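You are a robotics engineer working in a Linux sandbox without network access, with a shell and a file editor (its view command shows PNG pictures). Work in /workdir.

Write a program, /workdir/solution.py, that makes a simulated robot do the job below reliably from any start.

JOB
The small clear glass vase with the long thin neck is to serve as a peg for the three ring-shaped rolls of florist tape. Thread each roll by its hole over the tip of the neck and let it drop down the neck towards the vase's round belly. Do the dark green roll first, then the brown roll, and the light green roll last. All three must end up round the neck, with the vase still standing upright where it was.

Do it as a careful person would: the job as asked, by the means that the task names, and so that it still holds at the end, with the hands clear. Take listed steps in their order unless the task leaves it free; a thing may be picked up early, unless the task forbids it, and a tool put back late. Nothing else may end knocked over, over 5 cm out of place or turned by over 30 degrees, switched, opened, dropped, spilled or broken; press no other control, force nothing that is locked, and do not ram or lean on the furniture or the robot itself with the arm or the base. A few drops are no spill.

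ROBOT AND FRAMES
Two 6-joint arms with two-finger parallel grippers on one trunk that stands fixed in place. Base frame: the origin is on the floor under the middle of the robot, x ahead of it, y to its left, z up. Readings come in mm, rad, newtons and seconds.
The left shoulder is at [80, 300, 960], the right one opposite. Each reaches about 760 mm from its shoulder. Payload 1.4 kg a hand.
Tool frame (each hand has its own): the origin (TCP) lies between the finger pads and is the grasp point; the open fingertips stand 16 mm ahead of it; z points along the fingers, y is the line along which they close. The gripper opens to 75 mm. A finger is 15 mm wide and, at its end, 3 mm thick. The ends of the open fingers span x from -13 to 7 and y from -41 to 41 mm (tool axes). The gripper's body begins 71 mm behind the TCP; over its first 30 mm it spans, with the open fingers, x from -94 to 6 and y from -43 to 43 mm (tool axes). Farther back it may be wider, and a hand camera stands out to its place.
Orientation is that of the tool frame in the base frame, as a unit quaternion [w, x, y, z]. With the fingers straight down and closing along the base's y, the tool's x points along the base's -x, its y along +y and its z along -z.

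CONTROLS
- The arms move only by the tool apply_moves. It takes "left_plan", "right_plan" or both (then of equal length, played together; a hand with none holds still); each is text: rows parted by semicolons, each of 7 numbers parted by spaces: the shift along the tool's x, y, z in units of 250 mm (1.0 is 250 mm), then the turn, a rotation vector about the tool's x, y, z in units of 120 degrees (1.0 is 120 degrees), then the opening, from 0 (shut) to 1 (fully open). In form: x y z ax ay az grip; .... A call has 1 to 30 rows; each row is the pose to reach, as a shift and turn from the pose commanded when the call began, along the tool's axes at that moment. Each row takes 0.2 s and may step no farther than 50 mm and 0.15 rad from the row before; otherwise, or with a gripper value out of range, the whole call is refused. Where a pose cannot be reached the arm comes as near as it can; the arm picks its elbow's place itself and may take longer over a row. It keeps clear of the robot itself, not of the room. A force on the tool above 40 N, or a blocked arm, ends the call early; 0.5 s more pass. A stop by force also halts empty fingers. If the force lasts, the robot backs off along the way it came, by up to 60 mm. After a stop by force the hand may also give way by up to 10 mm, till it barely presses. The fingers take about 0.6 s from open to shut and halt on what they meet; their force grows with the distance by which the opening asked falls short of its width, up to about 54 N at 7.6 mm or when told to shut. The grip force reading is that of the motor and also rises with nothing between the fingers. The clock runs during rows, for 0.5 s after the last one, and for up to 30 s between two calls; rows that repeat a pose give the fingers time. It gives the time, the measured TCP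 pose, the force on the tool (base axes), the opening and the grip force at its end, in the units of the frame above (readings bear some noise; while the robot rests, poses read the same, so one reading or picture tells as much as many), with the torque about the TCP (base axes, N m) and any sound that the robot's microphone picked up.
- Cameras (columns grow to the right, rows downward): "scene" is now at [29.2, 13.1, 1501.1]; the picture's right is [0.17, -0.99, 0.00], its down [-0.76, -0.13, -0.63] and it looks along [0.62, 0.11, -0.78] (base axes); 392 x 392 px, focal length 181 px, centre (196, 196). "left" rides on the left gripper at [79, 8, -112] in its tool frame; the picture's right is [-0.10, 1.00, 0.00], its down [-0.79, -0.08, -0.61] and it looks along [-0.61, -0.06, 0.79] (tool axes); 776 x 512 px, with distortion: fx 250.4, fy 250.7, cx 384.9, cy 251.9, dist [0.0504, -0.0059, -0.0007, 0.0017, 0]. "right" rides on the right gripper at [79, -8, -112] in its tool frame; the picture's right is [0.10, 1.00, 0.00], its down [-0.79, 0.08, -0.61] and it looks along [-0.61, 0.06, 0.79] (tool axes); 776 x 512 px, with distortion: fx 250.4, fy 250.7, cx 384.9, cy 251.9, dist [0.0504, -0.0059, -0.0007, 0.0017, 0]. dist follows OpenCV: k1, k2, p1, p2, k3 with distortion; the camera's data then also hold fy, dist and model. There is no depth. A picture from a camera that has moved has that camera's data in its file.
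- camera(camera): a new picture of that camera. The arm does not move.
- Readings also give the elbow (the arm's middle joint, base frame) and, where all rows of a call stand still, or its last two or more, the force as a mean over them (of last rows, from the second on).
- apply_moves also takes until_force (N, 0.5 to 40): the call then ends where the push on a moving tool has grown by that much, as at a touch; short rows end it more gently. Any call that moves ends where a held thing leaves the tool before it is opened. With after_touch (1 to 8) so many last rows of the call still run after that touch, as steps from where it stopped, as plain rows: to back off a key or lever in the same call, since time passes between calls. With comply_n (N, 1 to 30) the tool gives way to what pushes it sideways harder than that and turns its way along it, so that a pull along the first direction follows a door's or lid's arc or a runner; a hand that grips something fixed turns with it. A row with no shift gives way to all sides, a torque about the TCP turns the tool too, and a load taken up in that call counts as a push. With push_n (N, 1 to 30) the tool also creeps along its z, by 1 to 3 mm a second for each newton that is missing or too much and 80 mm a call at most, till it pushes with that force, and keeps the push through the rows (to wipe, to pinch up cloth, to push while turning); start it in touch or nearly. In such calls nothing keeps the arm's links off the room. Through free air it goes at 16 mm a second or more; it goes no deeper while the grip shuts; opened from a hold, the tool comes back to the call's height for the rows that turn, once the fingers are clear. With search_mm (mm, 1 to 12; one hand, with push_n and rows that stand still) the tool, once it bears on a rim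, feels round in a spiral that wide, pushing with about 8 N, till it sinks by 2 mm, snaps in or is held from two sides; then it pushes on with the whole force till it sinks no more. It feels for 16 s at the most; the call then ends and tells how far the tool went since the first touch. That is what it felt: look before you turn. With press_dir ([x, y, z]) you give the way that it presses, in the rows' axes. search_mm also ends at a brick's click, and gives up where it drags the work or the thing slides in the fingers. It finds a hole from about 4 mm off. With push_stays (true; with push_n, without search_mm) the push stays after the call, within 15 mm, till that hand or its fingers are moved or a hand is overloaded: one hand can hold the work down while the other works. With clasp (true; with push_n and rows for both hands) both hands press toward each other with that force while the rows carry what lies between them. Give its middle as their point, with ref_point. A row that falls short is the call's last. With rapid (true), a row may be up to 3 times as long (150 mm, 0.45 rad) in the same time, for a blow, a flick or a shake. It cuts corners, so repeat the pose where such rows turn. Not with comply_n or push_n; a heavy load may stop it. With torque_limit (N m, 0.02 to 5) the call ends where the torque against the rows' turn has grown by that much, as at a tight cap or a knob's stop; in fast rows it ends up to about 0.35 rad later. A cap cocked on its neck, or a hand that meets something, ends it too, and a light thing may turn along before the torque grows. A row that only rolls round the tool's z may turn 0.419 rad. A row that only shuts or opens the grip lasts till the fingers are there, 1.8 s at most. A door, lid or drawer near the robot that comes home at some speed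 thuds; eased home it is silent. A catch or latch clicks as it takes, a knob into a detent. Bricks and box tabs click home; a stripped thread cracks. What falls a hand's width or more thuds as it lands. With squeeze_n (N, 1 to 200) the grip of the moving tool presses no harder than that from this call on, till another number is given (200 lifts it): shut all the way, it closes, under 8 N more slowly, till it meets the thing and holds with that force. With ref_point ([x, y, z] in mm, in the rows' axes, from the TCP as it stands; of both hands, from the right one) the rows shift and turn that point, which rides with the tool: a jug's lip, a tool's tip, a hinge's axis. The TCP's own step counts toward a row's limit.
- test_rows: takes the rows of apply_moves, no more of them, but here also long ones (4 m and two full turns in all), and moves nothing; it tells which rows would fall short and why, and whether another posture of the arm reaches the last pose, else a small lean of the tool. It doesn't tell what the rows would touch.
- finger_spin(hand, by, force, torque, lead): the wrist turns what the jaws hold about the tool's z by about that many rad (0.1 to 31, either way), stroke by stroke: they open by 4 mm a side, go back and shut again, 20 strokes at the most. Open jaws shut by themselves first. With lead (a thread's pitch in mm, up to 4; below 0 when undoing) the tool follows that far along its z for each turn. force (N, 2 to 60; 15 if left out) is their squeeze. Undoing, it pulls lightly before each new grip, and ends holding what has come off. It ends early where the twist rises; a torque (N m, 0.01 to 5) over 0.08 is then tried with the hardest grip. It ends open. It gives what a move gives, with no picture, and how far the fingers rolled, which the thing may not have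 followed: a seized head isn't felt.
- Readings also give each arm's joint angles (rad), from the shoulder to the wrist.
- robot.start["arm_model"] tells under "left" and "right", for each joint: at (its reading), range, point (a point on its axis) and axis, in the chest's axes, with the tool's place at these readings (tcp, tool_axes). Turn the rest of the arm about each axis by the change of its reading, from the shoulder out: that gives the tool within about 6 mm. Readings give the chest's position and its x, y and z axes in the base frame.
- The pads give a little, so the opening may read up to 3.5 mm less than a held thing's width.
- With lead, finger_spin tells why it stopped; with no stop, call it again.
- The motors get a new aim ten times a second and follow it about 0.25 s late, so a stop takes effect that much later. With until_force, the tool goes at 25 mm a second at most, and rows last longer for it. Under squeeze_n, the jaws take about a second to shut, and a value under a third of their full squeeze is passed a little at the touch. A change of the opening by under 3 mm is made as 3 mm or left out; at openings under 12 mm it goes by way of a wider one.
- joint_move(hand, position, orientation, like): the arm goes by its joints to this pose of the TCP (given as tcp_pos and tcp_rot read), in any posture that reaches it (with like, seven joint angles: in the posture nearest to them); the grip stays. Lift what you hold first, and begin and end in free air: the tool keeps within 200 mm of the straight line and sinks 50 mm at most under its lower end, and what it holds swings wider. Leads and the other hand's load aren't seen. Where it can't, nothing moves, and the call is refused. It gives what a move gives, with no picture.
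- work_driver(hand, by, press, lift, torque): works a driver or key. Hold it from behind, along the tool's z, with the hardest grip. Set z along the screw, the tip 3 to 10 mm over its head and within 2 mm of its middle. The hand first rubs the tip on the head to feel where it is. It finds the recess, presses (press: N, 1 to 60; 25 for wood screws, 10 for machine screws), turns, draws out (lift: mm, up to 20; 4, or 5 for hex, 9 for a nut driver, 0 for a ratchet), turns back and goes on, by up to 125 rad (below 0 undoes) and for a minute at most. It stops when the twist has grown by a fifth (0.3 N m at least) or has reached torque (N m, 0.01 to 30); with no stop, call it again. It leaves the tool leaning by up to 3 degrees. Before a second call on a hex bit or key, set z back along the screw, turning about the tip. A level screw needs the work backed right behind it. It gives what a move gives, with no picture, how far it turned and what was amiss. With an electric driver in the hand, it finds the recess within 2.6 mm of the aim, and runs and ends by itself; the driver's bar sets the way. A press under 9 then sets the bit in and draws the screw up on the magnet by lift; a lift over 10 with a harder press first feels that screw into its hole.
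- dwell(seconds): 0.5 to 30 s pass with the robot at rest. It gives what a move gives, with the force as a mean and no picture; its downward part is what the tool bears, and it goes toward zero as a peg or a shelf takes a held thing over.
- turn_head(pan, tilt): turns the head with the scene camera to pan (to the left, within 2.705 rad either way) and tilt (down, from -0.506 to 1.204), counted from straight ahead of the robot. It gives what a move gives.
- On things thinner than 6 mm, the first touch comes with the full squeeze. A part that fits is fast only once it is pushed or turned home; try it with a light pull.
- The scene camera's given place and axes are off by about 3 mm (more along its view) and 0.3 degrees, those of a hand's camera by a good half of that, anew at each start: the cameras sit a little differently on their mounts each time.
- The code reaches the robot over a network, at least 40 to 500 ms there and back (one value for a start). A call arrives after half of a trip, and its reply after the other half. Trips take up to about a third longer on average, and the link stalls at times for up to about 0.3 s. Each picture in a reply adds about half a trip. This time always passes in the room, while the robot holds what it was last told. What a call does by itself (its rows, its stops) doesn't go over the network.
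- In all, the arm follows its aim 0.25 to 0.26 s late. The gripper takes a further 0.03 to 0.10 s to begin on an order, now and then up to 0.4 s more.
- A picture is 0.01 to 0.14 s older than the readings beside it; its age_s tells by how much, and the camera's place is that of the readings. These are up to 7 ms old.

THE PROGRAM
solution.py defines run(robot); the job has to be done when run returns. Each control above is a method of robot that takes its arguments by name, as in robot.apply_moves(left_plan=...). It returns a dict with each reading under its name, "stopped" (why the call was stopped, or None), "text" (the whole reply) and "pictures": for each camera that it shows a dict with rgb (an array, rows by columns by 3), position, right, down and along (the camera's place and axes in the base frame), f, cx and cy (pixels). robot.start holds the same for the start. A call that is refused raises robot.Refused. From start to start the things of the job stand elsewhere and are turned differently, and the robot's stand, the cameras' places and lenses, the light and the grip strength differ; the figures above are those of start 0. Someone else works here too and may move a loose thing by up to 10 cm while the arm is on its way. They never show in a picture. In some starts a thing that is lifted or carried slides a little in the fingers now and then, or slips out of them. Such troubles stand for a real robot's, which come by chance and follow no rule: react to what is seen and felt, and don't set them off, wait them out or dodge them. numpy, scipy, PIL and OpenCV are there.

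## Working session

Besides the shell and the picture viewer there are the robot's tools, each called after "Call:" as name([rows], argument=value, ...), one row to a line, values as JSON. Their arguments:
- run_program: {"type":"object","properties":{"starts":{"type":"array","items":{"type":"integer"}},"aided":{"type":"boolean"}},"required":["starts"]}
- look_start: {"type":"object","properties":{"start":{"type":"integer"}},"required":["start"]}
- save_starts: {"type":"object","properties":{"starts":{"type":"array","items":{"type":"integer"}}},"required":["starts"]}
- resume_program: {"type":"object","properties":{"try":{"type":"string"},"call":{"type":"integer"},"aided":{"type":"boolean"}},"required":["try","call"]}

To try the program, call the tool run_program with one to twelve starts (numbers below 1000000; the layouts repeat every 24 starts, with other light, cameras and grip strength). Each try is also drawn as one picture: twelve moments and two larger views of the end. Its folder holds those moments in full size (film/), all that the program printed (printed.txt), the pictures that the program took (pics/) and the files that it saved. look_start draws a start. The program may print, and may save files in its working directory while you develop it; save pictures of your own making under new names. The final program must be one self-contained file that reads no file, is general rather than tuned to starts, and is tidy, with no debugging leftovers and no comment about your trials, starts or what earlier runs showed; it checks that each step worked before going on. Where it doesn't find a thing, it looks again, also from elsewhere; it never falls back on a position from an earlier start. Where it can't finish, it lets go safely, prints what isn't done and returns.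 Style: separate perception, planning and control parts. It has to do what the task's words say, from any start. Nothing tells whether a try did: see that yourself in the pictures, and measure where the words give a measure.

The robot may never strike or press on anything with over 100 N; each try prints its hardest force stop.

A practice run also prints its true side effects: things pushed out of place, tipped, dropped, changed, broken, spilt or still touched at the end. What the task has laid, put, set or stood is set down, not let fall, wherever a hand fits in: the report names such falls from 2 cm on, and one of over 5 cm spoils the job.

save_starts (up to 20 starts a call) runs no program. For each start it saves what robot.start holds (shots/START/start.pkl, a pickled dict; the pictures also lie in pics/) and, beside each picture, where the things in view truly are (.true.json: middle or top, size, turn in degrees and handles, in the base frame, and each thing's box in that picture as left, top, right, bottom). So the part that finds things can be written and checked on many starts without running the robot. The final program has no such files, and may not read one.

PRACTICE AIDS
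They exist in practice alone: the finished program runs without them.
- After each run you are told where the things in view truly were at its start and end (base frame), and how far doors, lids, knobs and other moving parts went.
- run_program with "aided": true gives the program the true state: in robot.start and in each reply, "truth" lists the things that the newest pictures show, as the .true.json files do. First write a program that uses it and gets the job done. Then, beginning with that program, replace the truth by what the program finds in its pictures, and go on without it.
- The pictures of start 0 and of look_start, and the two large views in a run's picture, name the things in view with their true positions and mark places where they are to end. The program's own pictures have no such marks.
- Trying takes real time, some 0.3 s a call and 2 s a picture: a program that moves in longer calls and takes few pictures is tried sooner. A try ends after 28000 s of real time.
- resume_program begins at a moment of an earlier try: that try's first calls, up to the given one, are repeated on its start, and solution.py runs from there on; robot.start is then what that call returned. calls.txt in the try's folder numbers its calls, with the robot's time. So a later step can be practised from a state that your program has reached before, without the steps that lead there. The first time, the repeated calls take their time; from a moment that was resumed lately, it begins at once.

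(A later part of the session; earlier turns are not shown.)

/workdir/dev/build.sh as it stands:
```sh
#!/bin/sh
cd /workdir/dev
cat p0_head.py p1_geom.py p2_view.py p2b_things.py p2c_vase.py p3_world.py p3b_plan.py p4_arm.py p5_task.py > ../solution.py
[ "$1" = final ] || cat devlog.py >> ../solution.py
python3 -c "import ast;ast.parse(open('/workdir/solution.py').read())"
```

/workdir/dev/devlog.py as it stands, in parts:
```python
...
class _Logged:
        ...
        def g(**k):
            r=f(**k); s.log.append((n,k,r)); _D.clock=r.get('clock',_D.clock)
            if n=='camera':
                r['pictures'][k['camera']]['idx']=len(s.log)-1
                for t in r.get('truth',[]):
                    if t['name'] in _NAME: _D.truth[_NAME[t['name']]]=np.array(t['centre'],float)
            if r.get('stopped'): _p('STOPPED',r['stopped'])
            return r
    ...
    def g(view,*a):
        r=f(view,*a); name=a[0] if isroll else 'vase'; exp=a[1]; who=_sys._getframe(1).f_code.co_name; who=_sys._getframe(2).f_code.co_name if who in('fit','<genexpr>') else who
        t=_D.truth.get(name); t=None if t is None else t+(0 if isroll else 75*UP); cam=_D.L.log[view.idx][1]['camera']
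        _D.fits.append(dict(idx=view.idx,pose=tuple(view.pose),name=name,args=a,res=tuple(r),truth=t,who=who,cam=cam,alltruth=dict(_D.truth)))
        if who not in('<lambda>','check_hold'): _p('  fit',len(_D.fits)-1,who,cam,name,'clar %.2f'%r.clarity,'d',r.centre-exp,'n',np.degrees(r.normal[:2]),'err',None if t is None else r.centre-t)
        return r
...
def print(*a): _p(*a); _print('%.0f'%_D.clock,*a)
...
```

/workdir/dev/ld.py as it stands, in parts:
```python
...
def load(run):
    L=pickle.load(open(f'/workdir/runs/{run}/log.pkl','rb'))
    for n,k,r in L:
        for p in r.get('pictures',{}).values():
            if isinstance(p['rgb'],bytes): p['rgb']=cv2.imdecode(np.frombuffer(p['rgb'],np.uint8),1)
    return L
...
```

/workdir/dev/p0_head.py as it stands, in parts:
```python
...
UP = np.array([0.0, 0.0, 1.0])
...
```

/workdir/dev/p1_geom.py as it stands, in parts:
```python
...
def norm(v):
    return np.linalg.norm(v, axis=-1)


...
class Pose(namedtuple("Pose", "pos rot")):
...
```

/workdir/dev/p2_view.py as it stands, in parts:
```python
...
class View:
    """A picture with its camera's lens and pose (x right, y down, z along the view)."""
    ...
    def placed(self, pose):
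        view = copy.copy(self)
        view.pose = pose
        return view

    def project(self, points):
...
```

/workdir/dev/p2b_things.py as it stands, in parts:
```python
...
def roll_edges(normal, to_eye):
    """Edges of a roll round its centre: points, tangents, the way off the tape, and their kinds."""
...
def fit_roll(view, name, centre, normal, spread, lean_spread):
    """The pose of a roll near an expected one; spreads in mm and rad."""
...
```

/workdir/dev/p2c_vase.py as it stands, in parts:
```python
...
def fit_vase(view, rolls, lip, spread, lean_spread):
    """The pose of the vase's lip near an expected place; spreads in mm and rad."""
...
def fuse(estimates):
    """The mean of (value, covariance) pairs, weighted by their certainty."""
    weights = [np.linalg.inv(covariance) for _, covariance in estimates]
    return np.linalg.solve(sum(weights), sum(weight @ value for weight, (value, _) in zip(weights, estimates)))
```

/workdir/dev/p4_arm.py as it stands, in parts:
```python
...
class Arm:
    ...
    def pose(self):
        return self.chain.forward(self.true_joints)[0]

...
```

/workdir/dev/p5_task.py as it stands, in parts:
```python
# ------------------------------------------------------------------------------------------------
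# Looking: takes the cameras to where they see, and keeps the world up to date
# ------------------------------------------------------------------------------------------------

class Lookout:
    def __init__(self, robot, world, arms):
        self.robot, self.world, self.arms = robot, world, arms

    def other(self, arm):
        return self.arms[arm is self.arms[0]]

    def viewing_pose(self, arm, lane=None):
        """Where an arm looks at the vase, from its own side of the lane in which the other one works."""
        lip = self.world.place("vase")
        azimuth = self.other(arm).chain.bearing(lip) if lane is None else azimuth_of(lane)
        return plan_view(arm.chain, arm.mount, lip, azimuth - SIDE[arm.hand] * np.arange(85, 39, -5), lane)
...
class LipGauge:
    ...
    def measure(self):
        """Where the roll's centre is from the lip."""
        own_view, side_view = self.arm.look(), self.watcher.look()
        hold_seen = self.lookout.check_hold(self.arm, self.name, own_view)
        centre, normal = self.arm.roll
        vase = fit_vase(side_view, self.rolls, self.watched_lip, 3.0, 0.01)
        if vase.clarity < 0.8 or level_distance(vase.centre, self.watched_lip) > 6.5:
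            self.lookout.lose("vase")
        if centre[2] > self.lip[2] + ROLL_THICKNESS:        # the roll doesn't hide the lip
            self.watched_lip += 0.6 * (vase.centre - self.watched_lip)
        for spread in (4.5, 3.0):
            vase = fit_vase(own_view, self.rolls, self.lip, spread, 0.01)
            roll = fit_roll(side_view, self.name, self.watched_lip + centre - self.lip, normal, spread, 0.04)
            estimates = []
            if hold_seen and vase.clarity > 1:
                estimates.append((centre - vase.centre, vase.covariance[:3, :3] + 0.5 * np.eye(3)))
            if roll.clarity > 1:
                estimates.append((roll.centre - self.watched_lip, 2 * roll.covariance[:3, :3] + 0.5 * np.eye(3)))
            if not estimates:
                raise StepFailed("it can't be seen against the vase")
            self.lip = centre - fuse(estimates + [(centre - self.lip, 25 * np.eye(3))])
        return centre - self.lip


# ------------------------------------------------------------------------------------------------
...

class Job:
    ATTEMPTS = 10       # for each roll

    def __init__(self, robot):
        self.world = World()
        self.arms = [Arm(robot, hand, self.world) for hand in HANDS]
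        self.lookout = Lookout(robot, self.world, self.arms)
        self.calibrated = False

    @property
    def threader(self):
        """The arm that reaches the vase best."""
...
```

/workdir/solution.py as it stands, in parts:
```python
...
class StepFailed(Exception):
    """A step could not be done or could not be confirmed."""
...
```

View /tmp/a.png

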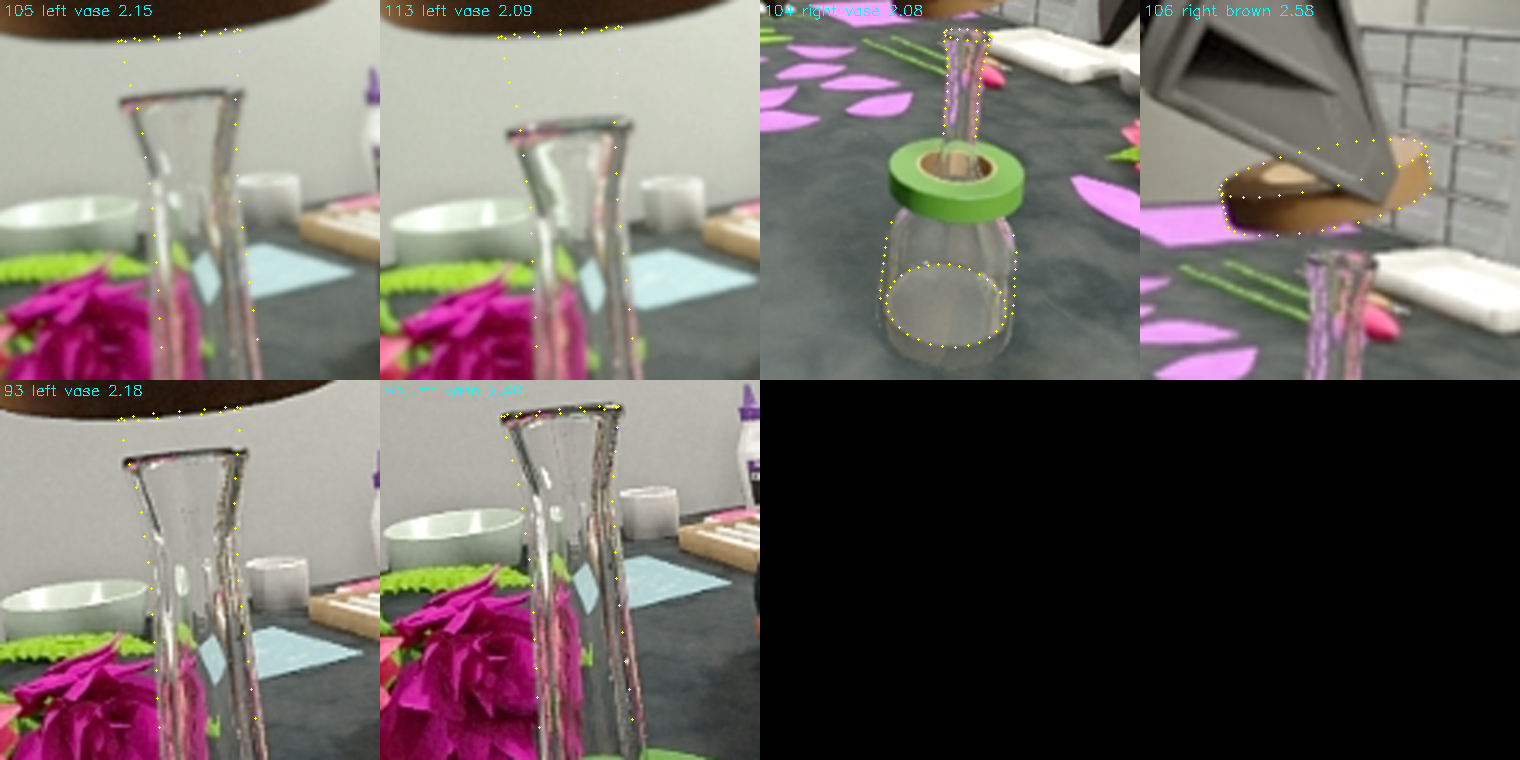

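```bash
cd /workdir/dev; cat > m1.py <<'E'
import pickle,glob,sys,numpy as np,cv2,time
src=''.join(open(f).read() for f in 'p0_head.py p1_geom.py p2_view.py p2b_things.py p2c_vase.py'.split())
exec(src)
cases=[]
for d in sorted(glob.glob('../runs/01[567]_start*')):
    L=pickle.load(open(d+'/log.pkl','rb')); F=pickle.load(open(d+'/fits.pkl','rb'))
    done=set(); wl={}
    for j,f in enumerate(F):
        if f['name']=='vase' and f['who']=='measure' and j+1<len(F) and F[j+1]['name']=='vase' and F[j+1]['cam']!=f['cam'] : pass
        if f['who']=='measure' and f['name']!='vase' and f['idx'] not in done:
            done.add(f['idx']); own=F[j-1]
            hold=[g for g in F[:j] if g['who']=='check_hold' and g['idx']==own['idx']][-2:]
            h=max(hold,key=lambda g:g['res'][3]); centre,normal=h['res'][0],h['res'][1]
            lip=own['args'][1]; watched=f['args'][1]-centre+lip
            T=f['alltruth']; true=T[f['name']]-T['vase']-75*UP
            if np.linalg.norm(centre-lip-true)>15: continue
            cases.append(dict(tag=d[8:]+':%d'%j,own=(L[own['idx']][2]['pictures'][own['cam']],own['pose']),side=(L[f['idx']][2]['pictures'][f['cam']],f['pose']),centre=centre,normal=normal,lip=lip,watched=watched,name=f['name'],rolls=own['args'][0],true=true))
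pickle.dump(cases,open('/tmp/cases.pkl','wb')); print(len(cases))
E
python3 m1.py
cat > m2.py <<'E'
import pickle,glob,sys,numpy as np,cv2,time
src=''.join(open(f).read() for f in 'p0_head.py p1_geom.py p2_view.py p2b_things.py p2c_vase.py'.split())
exec(src)
np.set_printoptions(precision=1,suppress=True,linewidth=200)
def V(x):
    p=dict(x[0]); p['rgb']=cv2.imdecode(np.frombuffer(p['rgb'],np.uint8),1); return View(p).placed(Pose(*x[1]))
def old(c,o,s):
    centre,lip,w=c['centre'],c['lip'],c['watched']
    for spread in (4.5,3.0):
        vase=fit_vase(o,c['rolls'],lip,spread,0.01); roll=fit_roll(s,c['name'],w+centre-lip,c['normal'],spread,0.04); e=[]
        if vase.clarity>1: e.append((centre-vase.centre,vase.covariance[:3,:3]+0.5*np.eye(3)))
        if roll.clarity>1: e.append((roll.centre-w,2*roll.covariance[:3,:3]+0.5*np.eye(3)))
        lip=centre-fuse(e+[(centre-lip,25*np.eye(3))])
    return centre-lip
class M(View):
    def holds(s,px): return View.holds(s,px)&(s.mask[np.clip(px[...,1],0,511).astype(int),np.clip(px[...,0],0,775).astype(int)]==0)
def masked(v,c,n):
    m=copy.copy(v); m.__class__=M; m.mask=np.zeros((512,776),np.uint8)
    cv2.fillConvexPoly(m.mask,cv2.convexHull(v.project(c+roll_edges(n,v.pose.pos-c)[0]).astype(np.int32)),1); m.mask=cv2.dilate(m.mask,np.ones((9,9))); return m
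def mask(c,o,s): return old(c,masked(o,c['centre'],c['normal']),s)
def seq(c,o,s):
    centre,lip,w=c['centre'],c['lip'],c['watched']
    for spread in (4.5,3.0):
        e=[(centre-lip,25*np.eye(3))]
        roll=fit_roll(s,c['name'],w+centre-lip,c['normal'],spread,0.04)
        if roll.clarity>1: e.append((roll.centre-w,2*roll.covariance[:3,:3]+0.5*np.eye(3)))
        lip=centre-fuse(e)
        vase=fit_vase(o,c['rolls'],lip,(spread,spread,1.2),0.01)
        if vase.clarity>1 and abs(vase.centre[2]-lip[2])<4: e.append((centre-vase.centre,vase.covariance[:3,:3]+0.5*np.eye(3)))
        lip=centre-fuse(e)
    return centre-lip
def both(c,o,s): return seq(c,masked(o,c['centre'],c['normal']),s)
def side(c,o,s): return fit_roll(s,c['name'],c['watched']+c['centre']-c['lip'],c['normal'],4.5,0.04).centre-c['watched']
C=pickle.load(open('/tmp/cases.pkl','rb'))
for nm in sys.argv[1:]:
    E=np.array([globals()[nm](c,V(c['own']),V(c['side']))-c['true'] for c in C]); hov=np.array([c['true'][2]>12 for c in C])
    for k,m in (('hover',hov),('low',~hov)):
        e=E[m]; print(nm,k,len(e),'mean',e.mean(0),'sd',e.std(0),'lat',np.percentile(norm(e[:,:2]),[50,90,99,100]),'z',np.percentile(abs(e[:,2]),[50,90,99,100]),[C[i]['tag'] for i in np.where(m)[0][np.argsort(-norm(e))[:3]]])
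E
(python3 m2.py old mask side > /tmp/o1 &  python3 m2.py seq both > /tmp/o2; wait); cat /tmp/o1 /tmp/o2
```

```text
203
old hover 133 mean [0.5 0.1 0. ] sd [0.6 0.6 1.5] lat [0.8 1.6 2.4 3.1] z [ 0.4  1.3  5.2 12.6] ['017_start235:114', '017_start235:106', '015_start211:94']
old low 70 mean [0.6 0.1 0.5] sd [0.9 0.9 2.1] lat [1.1 2.1 2.9 3. ] z [ 0.6  2.5  8.4 12.8] ['017_start235:122', '016_start229:118', '017_start236:95']
mask hover 133 mean [0.5 0.  0.3] sd [0.6 0.6 0.7] lat [0.8 1.5 2.1 2.4] z [0.4 1.2 1.9 4.1] ['017_start231:51', '017_start236:115', '016_start228:49']
mask low 70 mean [0.7 0.3 0.2] sd [1.1 1.3 2.1] lat [1.2 2.9 6.1 6.2] z [ 0.8  2.5  8.2 12.8] ['017_start235:122', '017_start236:95', '015_start205:92']
side hover 133 mean [ 0.9 -0.4  0.3] sd [1.5 1.5 1.2] lat [1.4 3.9 5.9 6.4] z [0.8 2.  2.7 3.1] ['015_start205:42', '015_start205:50', '017_start236:79']
side low 70 mean [-0.3  0.5  0.9] sd [1.5 2.5 2.5] lat [1.7 4.3 9.  9.8] z [ 1.2  3.1  9.2 15.8] ['017_start235:122', '017_start231:114', '015_start205:92']
seq hover 133 mean [0.5 0.1 0.2] sd [0.6 0.6 0.7] lat [0.8 1.5 2.2 2.4] z [0.5 1.2 1.7 2. ] ['017_start236:115', '015_start214:84', '016_start228:49']
seq low 70 mean [0.5 0.2 0.4] sd [0.8 0.9 2. ] lat [1.  2.1 3.  3. ] z [ 0.6  2.1  7.8 12.8] ['017_start235:122', '017_start236:95', '016_start229:56']
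both hover 133 mean [0.5 0.1 0.2] sd [0.6 0.6 0.7] lat [0.8 1.5 2.2 2.4] z [0.5 1.3 1.9 2.5] ['017_start231:51', '017_start236:115', '015_start214:84']
both low 70 mean [0.6 0.3 0.4] sd [1.  1.3 2. ] lat [1.2 2.2 6.1 6.2] z [ 0.8  2.3  8.2 12.8] ['017_start235:122', '017_start236:95', '015_start205:92']
```

```bash
cd /workdir/dev; python3 - <<'E'
s=open('p5_task.py').read()
old=s[s.index("        for spread in (4.5, 3.0):"):s.index("        return centre - self.lip\n")]
new='''        for spread in (4.5, 3.0):
            estimates = [(centre - self.lip, 25 * np.eye(3))]
            roll = fit_roll(side_view, self.name, self.watched_lip + centre - self.lip, normal, spread, 0.04)
            if roll.clarity > 1:
                estimates.append((roll.centre - self.watched_lip, 2 * roll.covariance[:3, :3] + 0.5 * np.eye(3)))
            # The carrying hand sees the lip edge-on, much like the roll's lower rim, so the height is held close.
            lip = centre - fuse(estimates)
            vase = fit_vase(own_view, self.rolls, lip, (spread, spread, 1.2), 0.01)
            if hold_seen and vase.clarity > 1 and abs(vase.centre[2] - lip[2]) < 4:
                estimates.append((centre - vase.centre, vase.covariance[:3, :3] + 0.5 * np.eye(3)))
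            if len(estimates) == 1:
                raise StepFailed("it can't be seen against the vase")
            self.lip = centre - fuse(estimates)
'''
s=s.replace(old,new)
s=s.replace('''# Looking: takes the cameras to where they see, and keeps the world up to date
''','''# Looking and measuring with the robot's cameras
''')
s=s.replace('''class Lookout:
''','''class Lookout:
    """Takes the cameras to where they see, and keeps the world up to date."""

''')
s=s.replace('''class Job:
''','''class Job:
    """Picks up and threads one roll after the other, and starts afresh with a roll after any trouble."""

''')
open('p5_task.py','w').write(s)
E
./build.sh final; cd ..; awk 'length>120{print FILENAME": "FNR": "length}' solution.py; python3 -m pyflakes solution.py 2>&1 | head; python3 - <<'E'
import re,ast
s=open('/workdir/solution.py').read()
t=ast.parse(s)
names=set()
for n in ast.walk(t):
    if isinstance(n,(ast.FunctionDef,ast.ClassDef)): names.add(n.name)
    if isinstance(n,ast.Name) and isinstance(n.ctx,ast.Store) and n.id.isupper(): names.add(n.id)
print([n for n in names if len(re.findall(r'\b'+n+r'\b',s))<2])
E
wc -l solution.py; grep -n -B3 -A3 "^# ----" solution.py | grep -v "^--$" | head -90
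```

```text
python3.13: No module named pyflakes
[]
1261 solution.py
14-from scipy.optimize import least_squares, lsq_linear
15-from scipy.spatial.transform import Rotation
16-
17:# ------------------------------------------------------------------------------------------------
18-# What is known beforehand: the bench, the things and the gripper
19:# ------------------------------------------------------------------------------------------------
20-
21-TABLE_Z = 760.0
22-BENCH_MIDDLE = np.array([540.0, 0.0, TABLE_Z])      # of the part that both arms reach
47-    """A step could not be done or could not be confirmed."""
48-
49-
50:# ------------------------------------------------------------------------------------------------
51-# Geometry
52:# ------------------------------------------------------------------------------------------------
53-
54-def norm(v):
55-    return np.linalg.norm(v, axis=-1)
169-        return azimuth_of(place - self.base)
170-
171-
172:# ------------------------------------------------------------------------------------------------
173-# Perception
174:# ------------------------------------------------------------------------------------------------
175-
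176-class View:
177-    """A picture with its camera's lens and pose (x right, y down, z along the view)."""
587-        return True
588-
589-
590:# ------------------------------------------------------------------------------------------------
591-# Planning
592:# ------------------------------------------------------------------------------------------------
593-
594-TRAVEL_Z = TABLE_Z + VASE_HEIGHT + 70
595-GRASP_PITCH = 50.0      # any flatter and the camera under the gripper would touch the bench
735-    raise StepFailed("there is no free place to lay it down")
736-
737-
738:# ------------------------------------------------------------------------------------------------
739-# Control
740:# ------------------------------------------------------------------------------------------------
741-
742-def eased(path):
743-    """The rows of a path after its first point, spaced so that the soft arm isn't set swinging."""
892-            self.command = joints
893-
894-
895:# ------------------------------------------------------------------------------------------------
896-# Looking and measuring with the robot's cameras
897:# ------------------------------------------------------------------------------------------------
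898-
899-class Lookout:
900-    """Takes the cameras to where they see, and keeps the world up to date."""
1071-        return centre - self.lip
1072-
1073-
1074:# ------------------------------------------------------------------------------------------------
1075-# The job
1076:# ------------------------------------------------------------------------------------------------
1077-
1078-class Job:
1079-    """Picks up and threads one roll after the other, and starts afresh with a roll after any trouble."""
```

Call:
run_program(starts=[240,241,242,243,244,245,246,247,248,249,250,251])

```text
start 240: the program ran to its end; ended at 285 s after 142 calls; force stops 0; side effects: none; picture: runs/018_start240/film.png
truly, at the start (base frame, mm): dark green florist tape middle [547.0, -82.0, 766.0], turned 172.0 degrees; bud vase middle [680.0, -22.0, 835.0], turned 40.0 degrees; florist tape middle [417.0, -48.0, 766.0], turned -52.0 degrees; light green florist tape middle [407.0, 47.0, 766.0], turned 88.0 degrees
truly, at the end (base frame, mm): dark green florist tape middle [679.0, -22.0, 838.0], turned 171.0 degrees; bud vase middle [680.0, -22.0, 835.0], turned 40.0 degrees; florist tape middle [680.0, -21.0, 850.0], turned -64.0 degrees; light green florist tape middle [678.0, -21.0, 862.0], turned 69.0 degrees; crepe petal middle [654.0, 462.0, 761.0], its own corners [[641.0, 437.0, 762.0], [677.0, 454.0, 762.0], [660.0, 486.0, 762.0], [626.0, 465.0, 762.0]], 100% lying open; crepe petal middle [692.0, 527.0, 761.0], its own corners [[667.0, 514.0, 762.0], [707.0, 508.0, 762.0], [711.0, 543.0, 762.0], [670.0, 545.0, 761.0]], 100% lying open; crepe petal middle [678.0, 392.0, 762.0], its own corners [[658.0, 372.0, 762.0], [698.0, 378.0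, 761.0], [691.0, 412.0, 761.0], [652.0, 403.0, 762.0]], 100% lying open; glue gun cord middle [718.0, -474.0, 768.0]
truly, parts that move: glue gun trigger turns from 0 (shut) to 18 (open) degrees: -0 at the start, -0 to -0 on the way, -0 at the end; wire stand turns from 0 (shut) to 95 (open) degrees: 0.1 at the start, 0.1 to 0.1 on the way, 0.1 at the end; pliers handle turns from 0 (shut) to 24 (open) degrees: 12 at the start, 12 to 12 on the way, 12 at the end; glue gun switch turns from -12 (shut) to 12 (open) degrees: -12 at the start, -12 to -12 on the way, -12 at the end
All three rolls are round the vase's neck.

start 241: the program ran to its end; ended at 312 s after 136 calls; force stops 0; side effects: none; picture: runs/018_start241/film.png
truly, at the start (base frame, mm): dark green florist tape middle [499.0, -50.0, 766.0], turned -163.0 degrees; bud vase middle [661.0, 79.0, 835.0], turned 176.0 degrees; florist tape middle [485.0, 78.0, 766.0], turned 144.0 degrees; light green florist tape middle [572.0, 225.0, 766.0], turned -16.0 degrees
truly, at the end (base frame, mm): dark green florist tape middle [661.0, 79.0, 837.0], turned -146.0 degrees; bud vase middle [661.0, 79.0, 835.0], turned 176.0 degrees; florist tape middle [659.0, 79.0, 849.0], turned 152.0 degrees; light green florist tape middle [661.0, 79.0, 861.0], turned -29.0 degrees; crepe petal middle [654.0, 512.0, 761.0], its own corners [[641.0, 487.0, 762.0], [677.0, 504.0, 762.0], [660.0, 536.0, 762.0], [626.0, 515.0, 762.0]], 100% lying open; crepe petal middle [678.0, 442.0, 762.0], its own corners [[658.0, 422.0, 762.0], [698.0, 428.0, 761.0], [691.0, 462.0, 761.0], [652.0, 453.0, 762.0]], 100% lying open; crepe petal middle [667.0, 382.0, 761.0], its own corners [[641.0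, 370.0, 762.0], [681.0, 361.0, 762.0], [687.0, 397.0, 762.0], [646.0, 402.0, 761.0]], 100% lying open; crepe petal middle [692.0, 577.0, 761.0], its own corners [[667.0, 564.0, 762.0], [707.0, 558.0, 762.0], [711.0, 592.0, 762.0], [670.0, 595.0, 761.0]], 100% lying open
truly, parts that move: glue gun trigger turns from 0 (shut) to 18 (open) degrees: -0 at the start, -0 to -0 on the way, -0 at the end; glue gun switch turns from -12 (shut) to 12 (open) degrees: -12 at the start, -12 to -12 on the way, -12 at the end; wire stand turns from 0 (shut) to 95 (open) degrees: 0.1 at the start, 0.1 to 0.1 on the way, 0.1 at the end; pliers handle turns from 0 (shut) to 24 (open) degrees: 12 at the start, 12 to 12 on the way, 12 at the end
All three rolls are round the vase's neck.

start 242: the program ran to its end; ended at 308 s after 143 calls; force stops 0; side effects: none; picture: runs/018_start242/film.png
truly, at the start (base frame, mm): dark green florist tape middle [569.0, -18.0, 766.0], turned 30.0 degrees; bud vase middle [670.0, 4.0, 835.0], turned -180.0 degrees; florist tape middle [403.0, 30.0, 766.0], turned 73.0 degrees; light green florist tape middle [472.0, 211.0, 766.0], turned 155.0 degrees
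truly, at the end (base frame, mm): dark green florist tape middle [670.0, 4.0, 836.0], turned 30.0 degrees; bud vase middle [670.0, 4.0, 835.0], turned -180.0 degrees; florist tape middle [671.0, 4.0, 848.0], turned 83.0 degrees; light green florist tape middle [671.0, 3.0, 860.0], turned 143.0 degrees; crepe petal middle [654.0, 512.0, 761.0], its own corners [[641.0, 487.0, 762.0], [677.0, 504.0, 762.0], [660.0, 536.0, 762.0], [626.0, 515.0, 762.0]], 100% lying open; crepe petal middle [678.0, 442.0, 762.0], its own corners [[658.0, 422.0, 762.0], [698.0, 428.0, 761.0], [691.0, 462.0, 761.0], [652.0, 453.0, 762.0]], 100% lying open; crepe petal middle [667.0, 382.0, 761.0], its own corners [[641.0, 370.0, 762.0], [681.0, 361.0, 762.0], [687.0, 397.0, 762.0], [646.0, 402.0, 761.0]], 100% lying open; crepe petal middle [692.0, 577.0, 761.0], its own corners [[667.0, 564.0, 762.0], [707.0, 558.0, 762.0], [711.0, 592.0, 762.0], [670.0, 595.0, 761.0]], 100% lying open
truly, parts that move: glue gun trigger turns from 0 (shut) to 18 (open) degrees: -0 at the start, -0 to -0 on the way, -0 at the end; wire stand turns from 0 (shut) to 95 (open) degrees: 0.1 at the start, 0.1 to 0.1 on the way, 0.1 at the end; glue gun switch turns from -12 (shut) to 12 (open) degrees: -12 at the start, -12 to -12 on the way, -12 at the end; pliers handle turns from 0 (shut) to 24 (open) degrees: 12 at the start, 12 to 12 on the way, 12 at the end
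All three rolls are round the vase's neck.

start 243: the program ran to its end; ended at 289 s after 134 calls; force stops 0; side effects: none; picture: runs/018_start243/film.png
truly, at the start (base frame, mm): dark green florist tape middle [550.0, -308.0, 766.0], turned -90.0 degrees; bud vase middle [639.0, -97.0, 835.0], turned -3.0 degrees; florist tape middle [410.0, -119.0, 766.0], turned 50.0 degrees; light green florist tape middle [539.0, 80.0, 766.0], turned -5.0 degrees; crepe petal middle [667.0, 282.0, 761.0], its own corners [[641.0, 270.0, 762.0], [681.0, 261.0, 762.0], [687.0, 297.0, 762.0], [646.0, 302.0, 761.0]], 100% lying open
truly, at the end (base frame, mm): dark green florist tape middle [639.0, -97.0, 836.0], turned -63.0 degrees; bud vase middle [639.0, -97.0, 835.0], turned -3.0 degrees; florist tape middle [638.0, -97.0, 848.0], turned 38.0 degrees; light green florist tape middle [638.0, -97.0, 860.0], turned -25.0 degrees; crepe petal middle [654.0, 412.0, 761.0], its own corners [[641.0, 387.0, 762.0], [677.0, 404.0, 762.0], [660.0, 436.0, 762.0], [626.0, 415.0, 762.0]], 100% lying open; crepe petal middle [692.0, 477.0, 761.0], its own corners [[667.0, 464.0, 762.0], [707.0, 458.0, 762.0], [711.0, 492.0, 762.0], [670.0, 495.0, 761.0]], 100% lying open
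truly, parts that move: glue gun trigger turns from 0 (shut) to 18 (open) degrees: -0 at the start, -0 to -0 on the way, -0 at the end; wire stand turns from 0 (shut) to 95 (open) degrees: 0.1 at the start, 0.1 to 0.1 on the way, 0.1 at the end; glue gun switch turns from -12 (shut) to 12 (open) degrees: -12 at the start, -12 to -12 on the way, -12 at the end; pliers handle turns from 0 (shut) to 24 (open) degrees: 12 at the start, 12 to 12 on the way, 12 at the end
All three rolls are round the vase's neck.

start 244: the program ran to its end; ended at 331 s after 153 calls; force stops 0; side effects: none; picture: runs/018_start244/film.png
truly, at the start (base frame, mm): dark green florist tape middle [615.0, -144.0, 766.0], turned 125.0 degrees; bud vase middle [722.0, 49.0, 835.0], turned -94.0 degrees; florist tape middle [457.0, -115.0, 766.0], turned 53.0 degrees; light green florist tape middle [581.0, 103.0, 766.0], turned 179.0 degrees
truly, at the end (base frame, mm): dark green florist tape middle [724.0, 48.0, 837.0], turned 147.0 degrees; bud vase middle [722.0, 49.0, 835.0], turned -94.0 degrees; florist tape middle [729.0, 48.0, 848.0], turned 81.0 degrees; light green florist tape middle [724.0, 49.0, 861.0], turned 179.0 degrees
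truly, parts that move: glue gun trigger turns from 0 (shut) to 18 (open) degrees: -0 at the start, -0 to -0 on the way, -0 at the end; glue gun switch turns from -12 (shut) to 12 (open) degrees: -12 at the start, -12 to -12 on the way, -12 at the end; wire stand turns from 0 (shut) to 95 (open) degrees: 0.1 at the start, 0.1 to 0.1 on the way, 0.1 at the end; pliers handle turns from 0 (shut) to 24 (open) degrees: 12 at the start, 12 to 12 on the way, 12 at the end
All three rolls are round the vase's neck.

start 245: the program ran to its end; ended at 256 s after 144 calls; force stops 0; side effects: none; picture: runs/018_start245/film.png
truly, at the start (base frame, mm): dark green florist tape middle [536.0, -218.0, 766.0], turned 137.0 degrees; bud vase middle [659.0, 2.0, 835.0], turned 176.0 degrees; florist tape middle [539.0, -54.0, 766.0], turned 72.0 degrees; light green florist tape middle [566.0, 56.0, 766.0], turned 11.0 degrees
truly, at the end (base frame, mm): dark green florist tape middle [658.0, 2.0, 837.0], turned 151.0 degrees; bud vase middle [659.0, 2.0, 835.0], turned 176.0 degrees; florist tape middle [659.0, 1.0, 849.0], turned 81.0 degrees; light green florist tape middle [658.0, 2.0, 861.0], turned 10.0 degrees
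truly, parts that move: glue gun trigger turns from 0 (shut) to 18 (open) degrees: -0 at the start, -0 to -0 on the way, -0 at the end; glue gun switch turns from -12 (shut) to 12 (open) degrees: -12 at the start, -12 to -12 on the way, -12 at the end; wire stand turns from 0 (shut) to 95 (open) degrees: 0.1 at the start, 0.1 to 0.1 on the way, 0.1 at the end; pliers handle turns from 0 (shut) to 24 (open) degrees: 12 at the start, 12 to 12 on the way, 12 at the end
All three rolls are round the vase's neck.

start 246: the program ran to its end; ended at 288 s after 133 calls; force stops 0; side effects: none; picture: runs/018_start246/film.png
truly, at the start (base frame, mm): dark green florist tape middle [591.0, -93.0, 766.0], turned 110.0 degrees; bud vase middle [676.0, 155.0, 835.0], turned 87.0 degrees; florist tape middle [467.0, 47.0, 766.0], turned -175.0 degrees; light green florist tape middle [519.0, 178.0, 766.0], turned 102.0 degrees
truly, at the end (base frame, mm): dark green florist tape middle [676.0, 155.0, 837.0], turned 117.0 degrees; bud vase middle [676.0, 155.0, 835.0], turned 87.0 degrees; florist tape middle [676.0, 156.0, 849.0], turned -160.0 degrees; light green florist tape middle [676.0, 156.0, 861.0], turned 101.0 degrees
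truly, parts that move: glue gun trigger turns from 0 (shut) to 18 (open) degrees: -0 at the start, -0 to -0 on the way, -0 at the end; wire stand turns from 0 (shut) to 95 (open) degrees: 0.1 at the start, 0.1 to 0.1 on the way, 0.1 at the end; glue gun switch turns from -12 (shut) to 12 (open) degrees: -12 at the start, -12 to -12 on the way, -12 at the end; pliers handle turns from 0 (shut) to 24 (open) degrees: 12 at the start, 12 to 12 on the way, 12 at the end
All three rolls are round the vase's neck.

start 247: the program ran to its end; ended at 318 s after 151 calls; force stops 0; side effects: none; picture: runs/018_start247/film.png
truly, at the start (base frame, mm): dark green florist tape middle [600.0, -278.0, 766.0], turned -90.0 degrees; bud vase middle [747.0, -80.0, 835.0], turned 176.0 degrees; florist tape middle [597.0, -94.0, 766.0], turned -90.0 degrees; light green florist tape middle [602.0, 17.0, 766.0], turned -38.0 degrees
truly, at the end (base frame, mm): dark green florist tape middle [747.0, -80.0, 837.0], turned -64.0 degrees; bud vase middle [747.0, -80.0, 835.0], turned 176.0 degrees; florist tape middle [748.0, -80.0, 849.0], turned -94.0 degrees; light green florist tape middle [749.0, -77.0, 860.0], turned -55.0 degrees; crepe petal middle [704.0, 462.0, 761.0], its own corners [[691.0, 437.0, 762.0], [727.0, 454.0, 762.0], [710.0, 485.0, 762.0], [676.0, 465.0, 762.0]], 100% lying open
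truly, parts that move: wire stand turns from 0 (shut) to 95 (open) degrees: 0.1 at the start, 0.1 to 0.1 on the way, 0.1 at the end; glue gun switch turns from -12 (shut) to 12 (open) degrees: -12 at the start, -12 to -12 on the way, -12 at the end; glue gun trigger turns from 0 (shut) to 18 (open) degrees: -0 at the start, -0 to -0 on the way, -0 at the end; pliers handle turns from 0 (shut) to 24 (open) degrees: 12 at the start, 12 to 12 on the way, 12 at the end
All three rolls are round the vase's neck.

start 248: the program ran to its end; ended at 342 s after 171 calls; force stops 0; side effects: none; picture: runs/018_start248/film.png
truly, at the start (base frame, mm): dark green florist tape middle [510.0, -81.0, 766.0], turned -94.0 degrees; bud vase middle [734.0, -39.0, 835.0], turned 100.0 degrees; florist tape middle [539.0, 12.0, 766.0], turned -95.0 degrees; light green florist tape middle [540.0, 225.0, 766.0], turned 173.0 degrees
truly, at the end (base frame, mm): dark green florist tape middle [734.0, -40.0, 837.0], turned -106.0 degrees; bud vase middle [734.0, -39.0, 835.0], turned 100.0 degrees; florist tape middle [738.0, -40.0, 849.0], turned -113.0 degrees; light green florist tape middle [736.0, -40.0, 861.0], turned 135.0 degrees; crepe petal middle [704.0, 512.0, 761.0], its own corners [[691.0, 487.0, 762.0], [727.0, 504.0, 762.0], [710.0, 535.0, 762.0], [676.0, 515.0, 762.0]], 100% lying open
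truly, parts that move: wire stand turns from 0 (shut) to 95 (open) degrees: 0.1 at the start, 0.1 to 0.1 on the way, 0.1 at the end; glue gun trigger turns from 0 (shut) to 18 (open) degrees: -0 at the start, -0 to -0 on the way, -0 at the end; pliers handle turns from 0 (shut) to 24 (open) degrees: 12 at the start, 12 to 12 on the way, 12 at the end; glue gun switch turns from -12 (shut) to 12 (open) degrees: -12 at the start, -12 to -12 on the way, -12 at the end
All three rolls are round the vase's neck.

start 249: the program ran to its end; ended at 255 s after 135 calls; force stops 0; side effects: none; picture: runs/018_start249/film.png
truly, at the start (base frame, mm): dark green florist tape middle [420.0, -110.0, 766.0], turned 141.0 degrees; bud vase middle [632.0, 24.0, 835.0], turned -17.0 degrees; florist tape middle [520.0, 54.0, 766.0], turned -104.0 degrees; light green florist tape middle [516.0, 190.0, 766.0], turned -21.0 degrees; glue gun cord middle [718.0, -424.0, 768.0]
truly, at the end (base frame, mm): dark green florist tape middle [632.0, 24.0, 836.0], turned 163.0 degrees; bud vase middle [632.0, 24.0, 835.0], turned -17.0 degrees; florist tape middle [631.0, 24.0, 848.0], turned -101.0 degrees; light green florist tape middle [631.0, 25.0, 860.0], turned -34.0 degrees; crepe petal middle [654.0, 512.0, 761.0], its own corners [[641.0, 487.0, 762.0], [677.0, 504.0, 762.0], [660.0, 536.0, 762.0], [626.0, 515.0, 762.0]], 100% lying open; crepe petal middle [678.0, 442.0, 762.0], its own corners [[658.0, 422.0, 762.0], [698.0, 428.0, 761.0], [691.0, 462.0, 761.0], [652.0, 453.0, 762.0]], 100% lying open; crepe petal middle [667.0, 382.0, 761.0], its own corners [[641.0, 371.0, 762.0], [681.0, 361.0, 762.0], [687.0, 397.0, 762.0], [646.0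, 402.0, 761.0]], 100% lying open; crepe petal middle [692.0, 577.0, 761.0], its own corners [[667.0, 564.0, 762.0], [707.0, 558.0, 762.0], [711.0, 593.0, 762.0], [670.0, 595.0, 761.0]], 100% lying open
truly, parts that move: glue gun trigger turns from 0 (shut) to 18 (open) degrees: -0 at the start, -0 to -0 on the way, -0 at the end; glue gun switch turns from -12 (shut) to 12 (open) degrees: -12 at the start, -12 to -12 on the way, -12 at the end; wire stand turns from 0 (shut) to 95 (open) degrees: 0.1 at the start, 0.1 to 0.1 on the way, 0.1 at the end; pliers handle turns from 0 (shut) to 24 (open) degrees: 12 at the start, 12 to 12 on the way, 12 at the end
All three rolls are round the vase's neck.

start 250: the program ran to its end; ended at 278 s after 141 calls; force stops 0; side effects: none; picture: runs/018_start250/film.png
truly, at the start (base frame, mm): dark green florist tape middle [587.0, -49.0, 766.0], turned 176.0 degrees; bud vase middle [745.0, 140.0, 835.0], turned 121.0 degrees; florist tape middle [577.0, 55.0, 766.0], turned 6.0 degrees; light green florist tape middle [597.0, 160.0, 766.0], turned -53.0 degrees
truly, at the end (base frame, mm): dark green florist tape middle [744.0, 141.0, 838.0], turned -164.0 degrees; bud vase middle [745.0, 140.0, 835.0], turned 121.0 degrees; florist tape middle [745.0, 141.0, 850.0], turned 19.0 degrees; light green florist tape middle [744.0, 142.0, 862.0], turned -55.0 degrees
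truly, parts that move: glue gun switch turns from -12 (shut) to 12 (open) degrees: -12 at the start, -12 to -12 on the way, -12 at the end; glue gun trigger turns from 0 (shut) to 18 (open) degrees: -0 at the start, -0 to -0 on the way, -0 at the end; wire stand turns from 0 (shut) to 95 (open) degrees: 0.1 at the start, 0.1 to 0.1 on the way, 0.1 at the end
All three rolls are round the vase's neck.

start 251: the program ran to its end; ended at 282 s after 153 calls; force stops 0; side effects: none; picture: runs/018_start251/film.png
truly, at the start (base frame, mm): dark green florist tape middle [565.0, -230.0, 766.0], turned 66.0 degrees; bud vase middle [711.0, -89.0, 835.0], turned -97.0 degrees; florist tape middle [521.0, -18.0, 766.0], turned 30.0 degrees; light green florist tape middle [635.0, 77.0, 766.0], turned 163.0 degrees
truly, at the end (base frame, mm): dark green florist tape middle [711.0, -90.0, 837.0], turned 83.0 degrees; bud vase middle [711.0, -89.0, 835.0], turned -97.0 degrees; florist tape middle [711.0, -91.0, 849.0], turned 15.0 degrees; light green florist tape middle [710.0, -91.0, 861.0], turned 149.0 degrees
truly, parts that move: glue gun trigger turns from 0 (shut) to 18 (open) degrees: -0 at the start, -0 to -0 on the way, -0 at the end; glue gun switch turns from -12 (shut) to 12 (open) degrees: -12 at the start, -12 to -12 on the way, -12 at the end; wire stand turns from 0 (shut) to 95 (open) degrees: 0.1 at the start, 0.1 to 0.1 on the way, 0.1 at the end; pliers handle turns from 0 (shut) to 24 (open) degrees: 12 at the start, 12 to 12 on the way, 12 at the end
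All three rolls are round the vase's neck.
```

```bash
cd /workdir; cp solution.py dev/sol_keep_018.py
ls runs/018_start244 runs/018_start244/pics | head -20; ls runs/018_start244/pics | tail -4; du -sh runs; df -h /workdir | tail -1
```

```text
runs/018_start244:
calls.txt
film
film.png
pics
printed.txt
solution.py

runs/018_start244/pics:
000_left.json
000_left.png
000_right.json
000_right.png
000_scene.json
000_scene.png
005_left.json
005_left.png
006_right.json
006_right.png
008_scene.json
178_right.json
178_right.png
182_right.json
182_right.png
4.4G	runs
/dev/vda        252G  6.1G   76G   8% /
```

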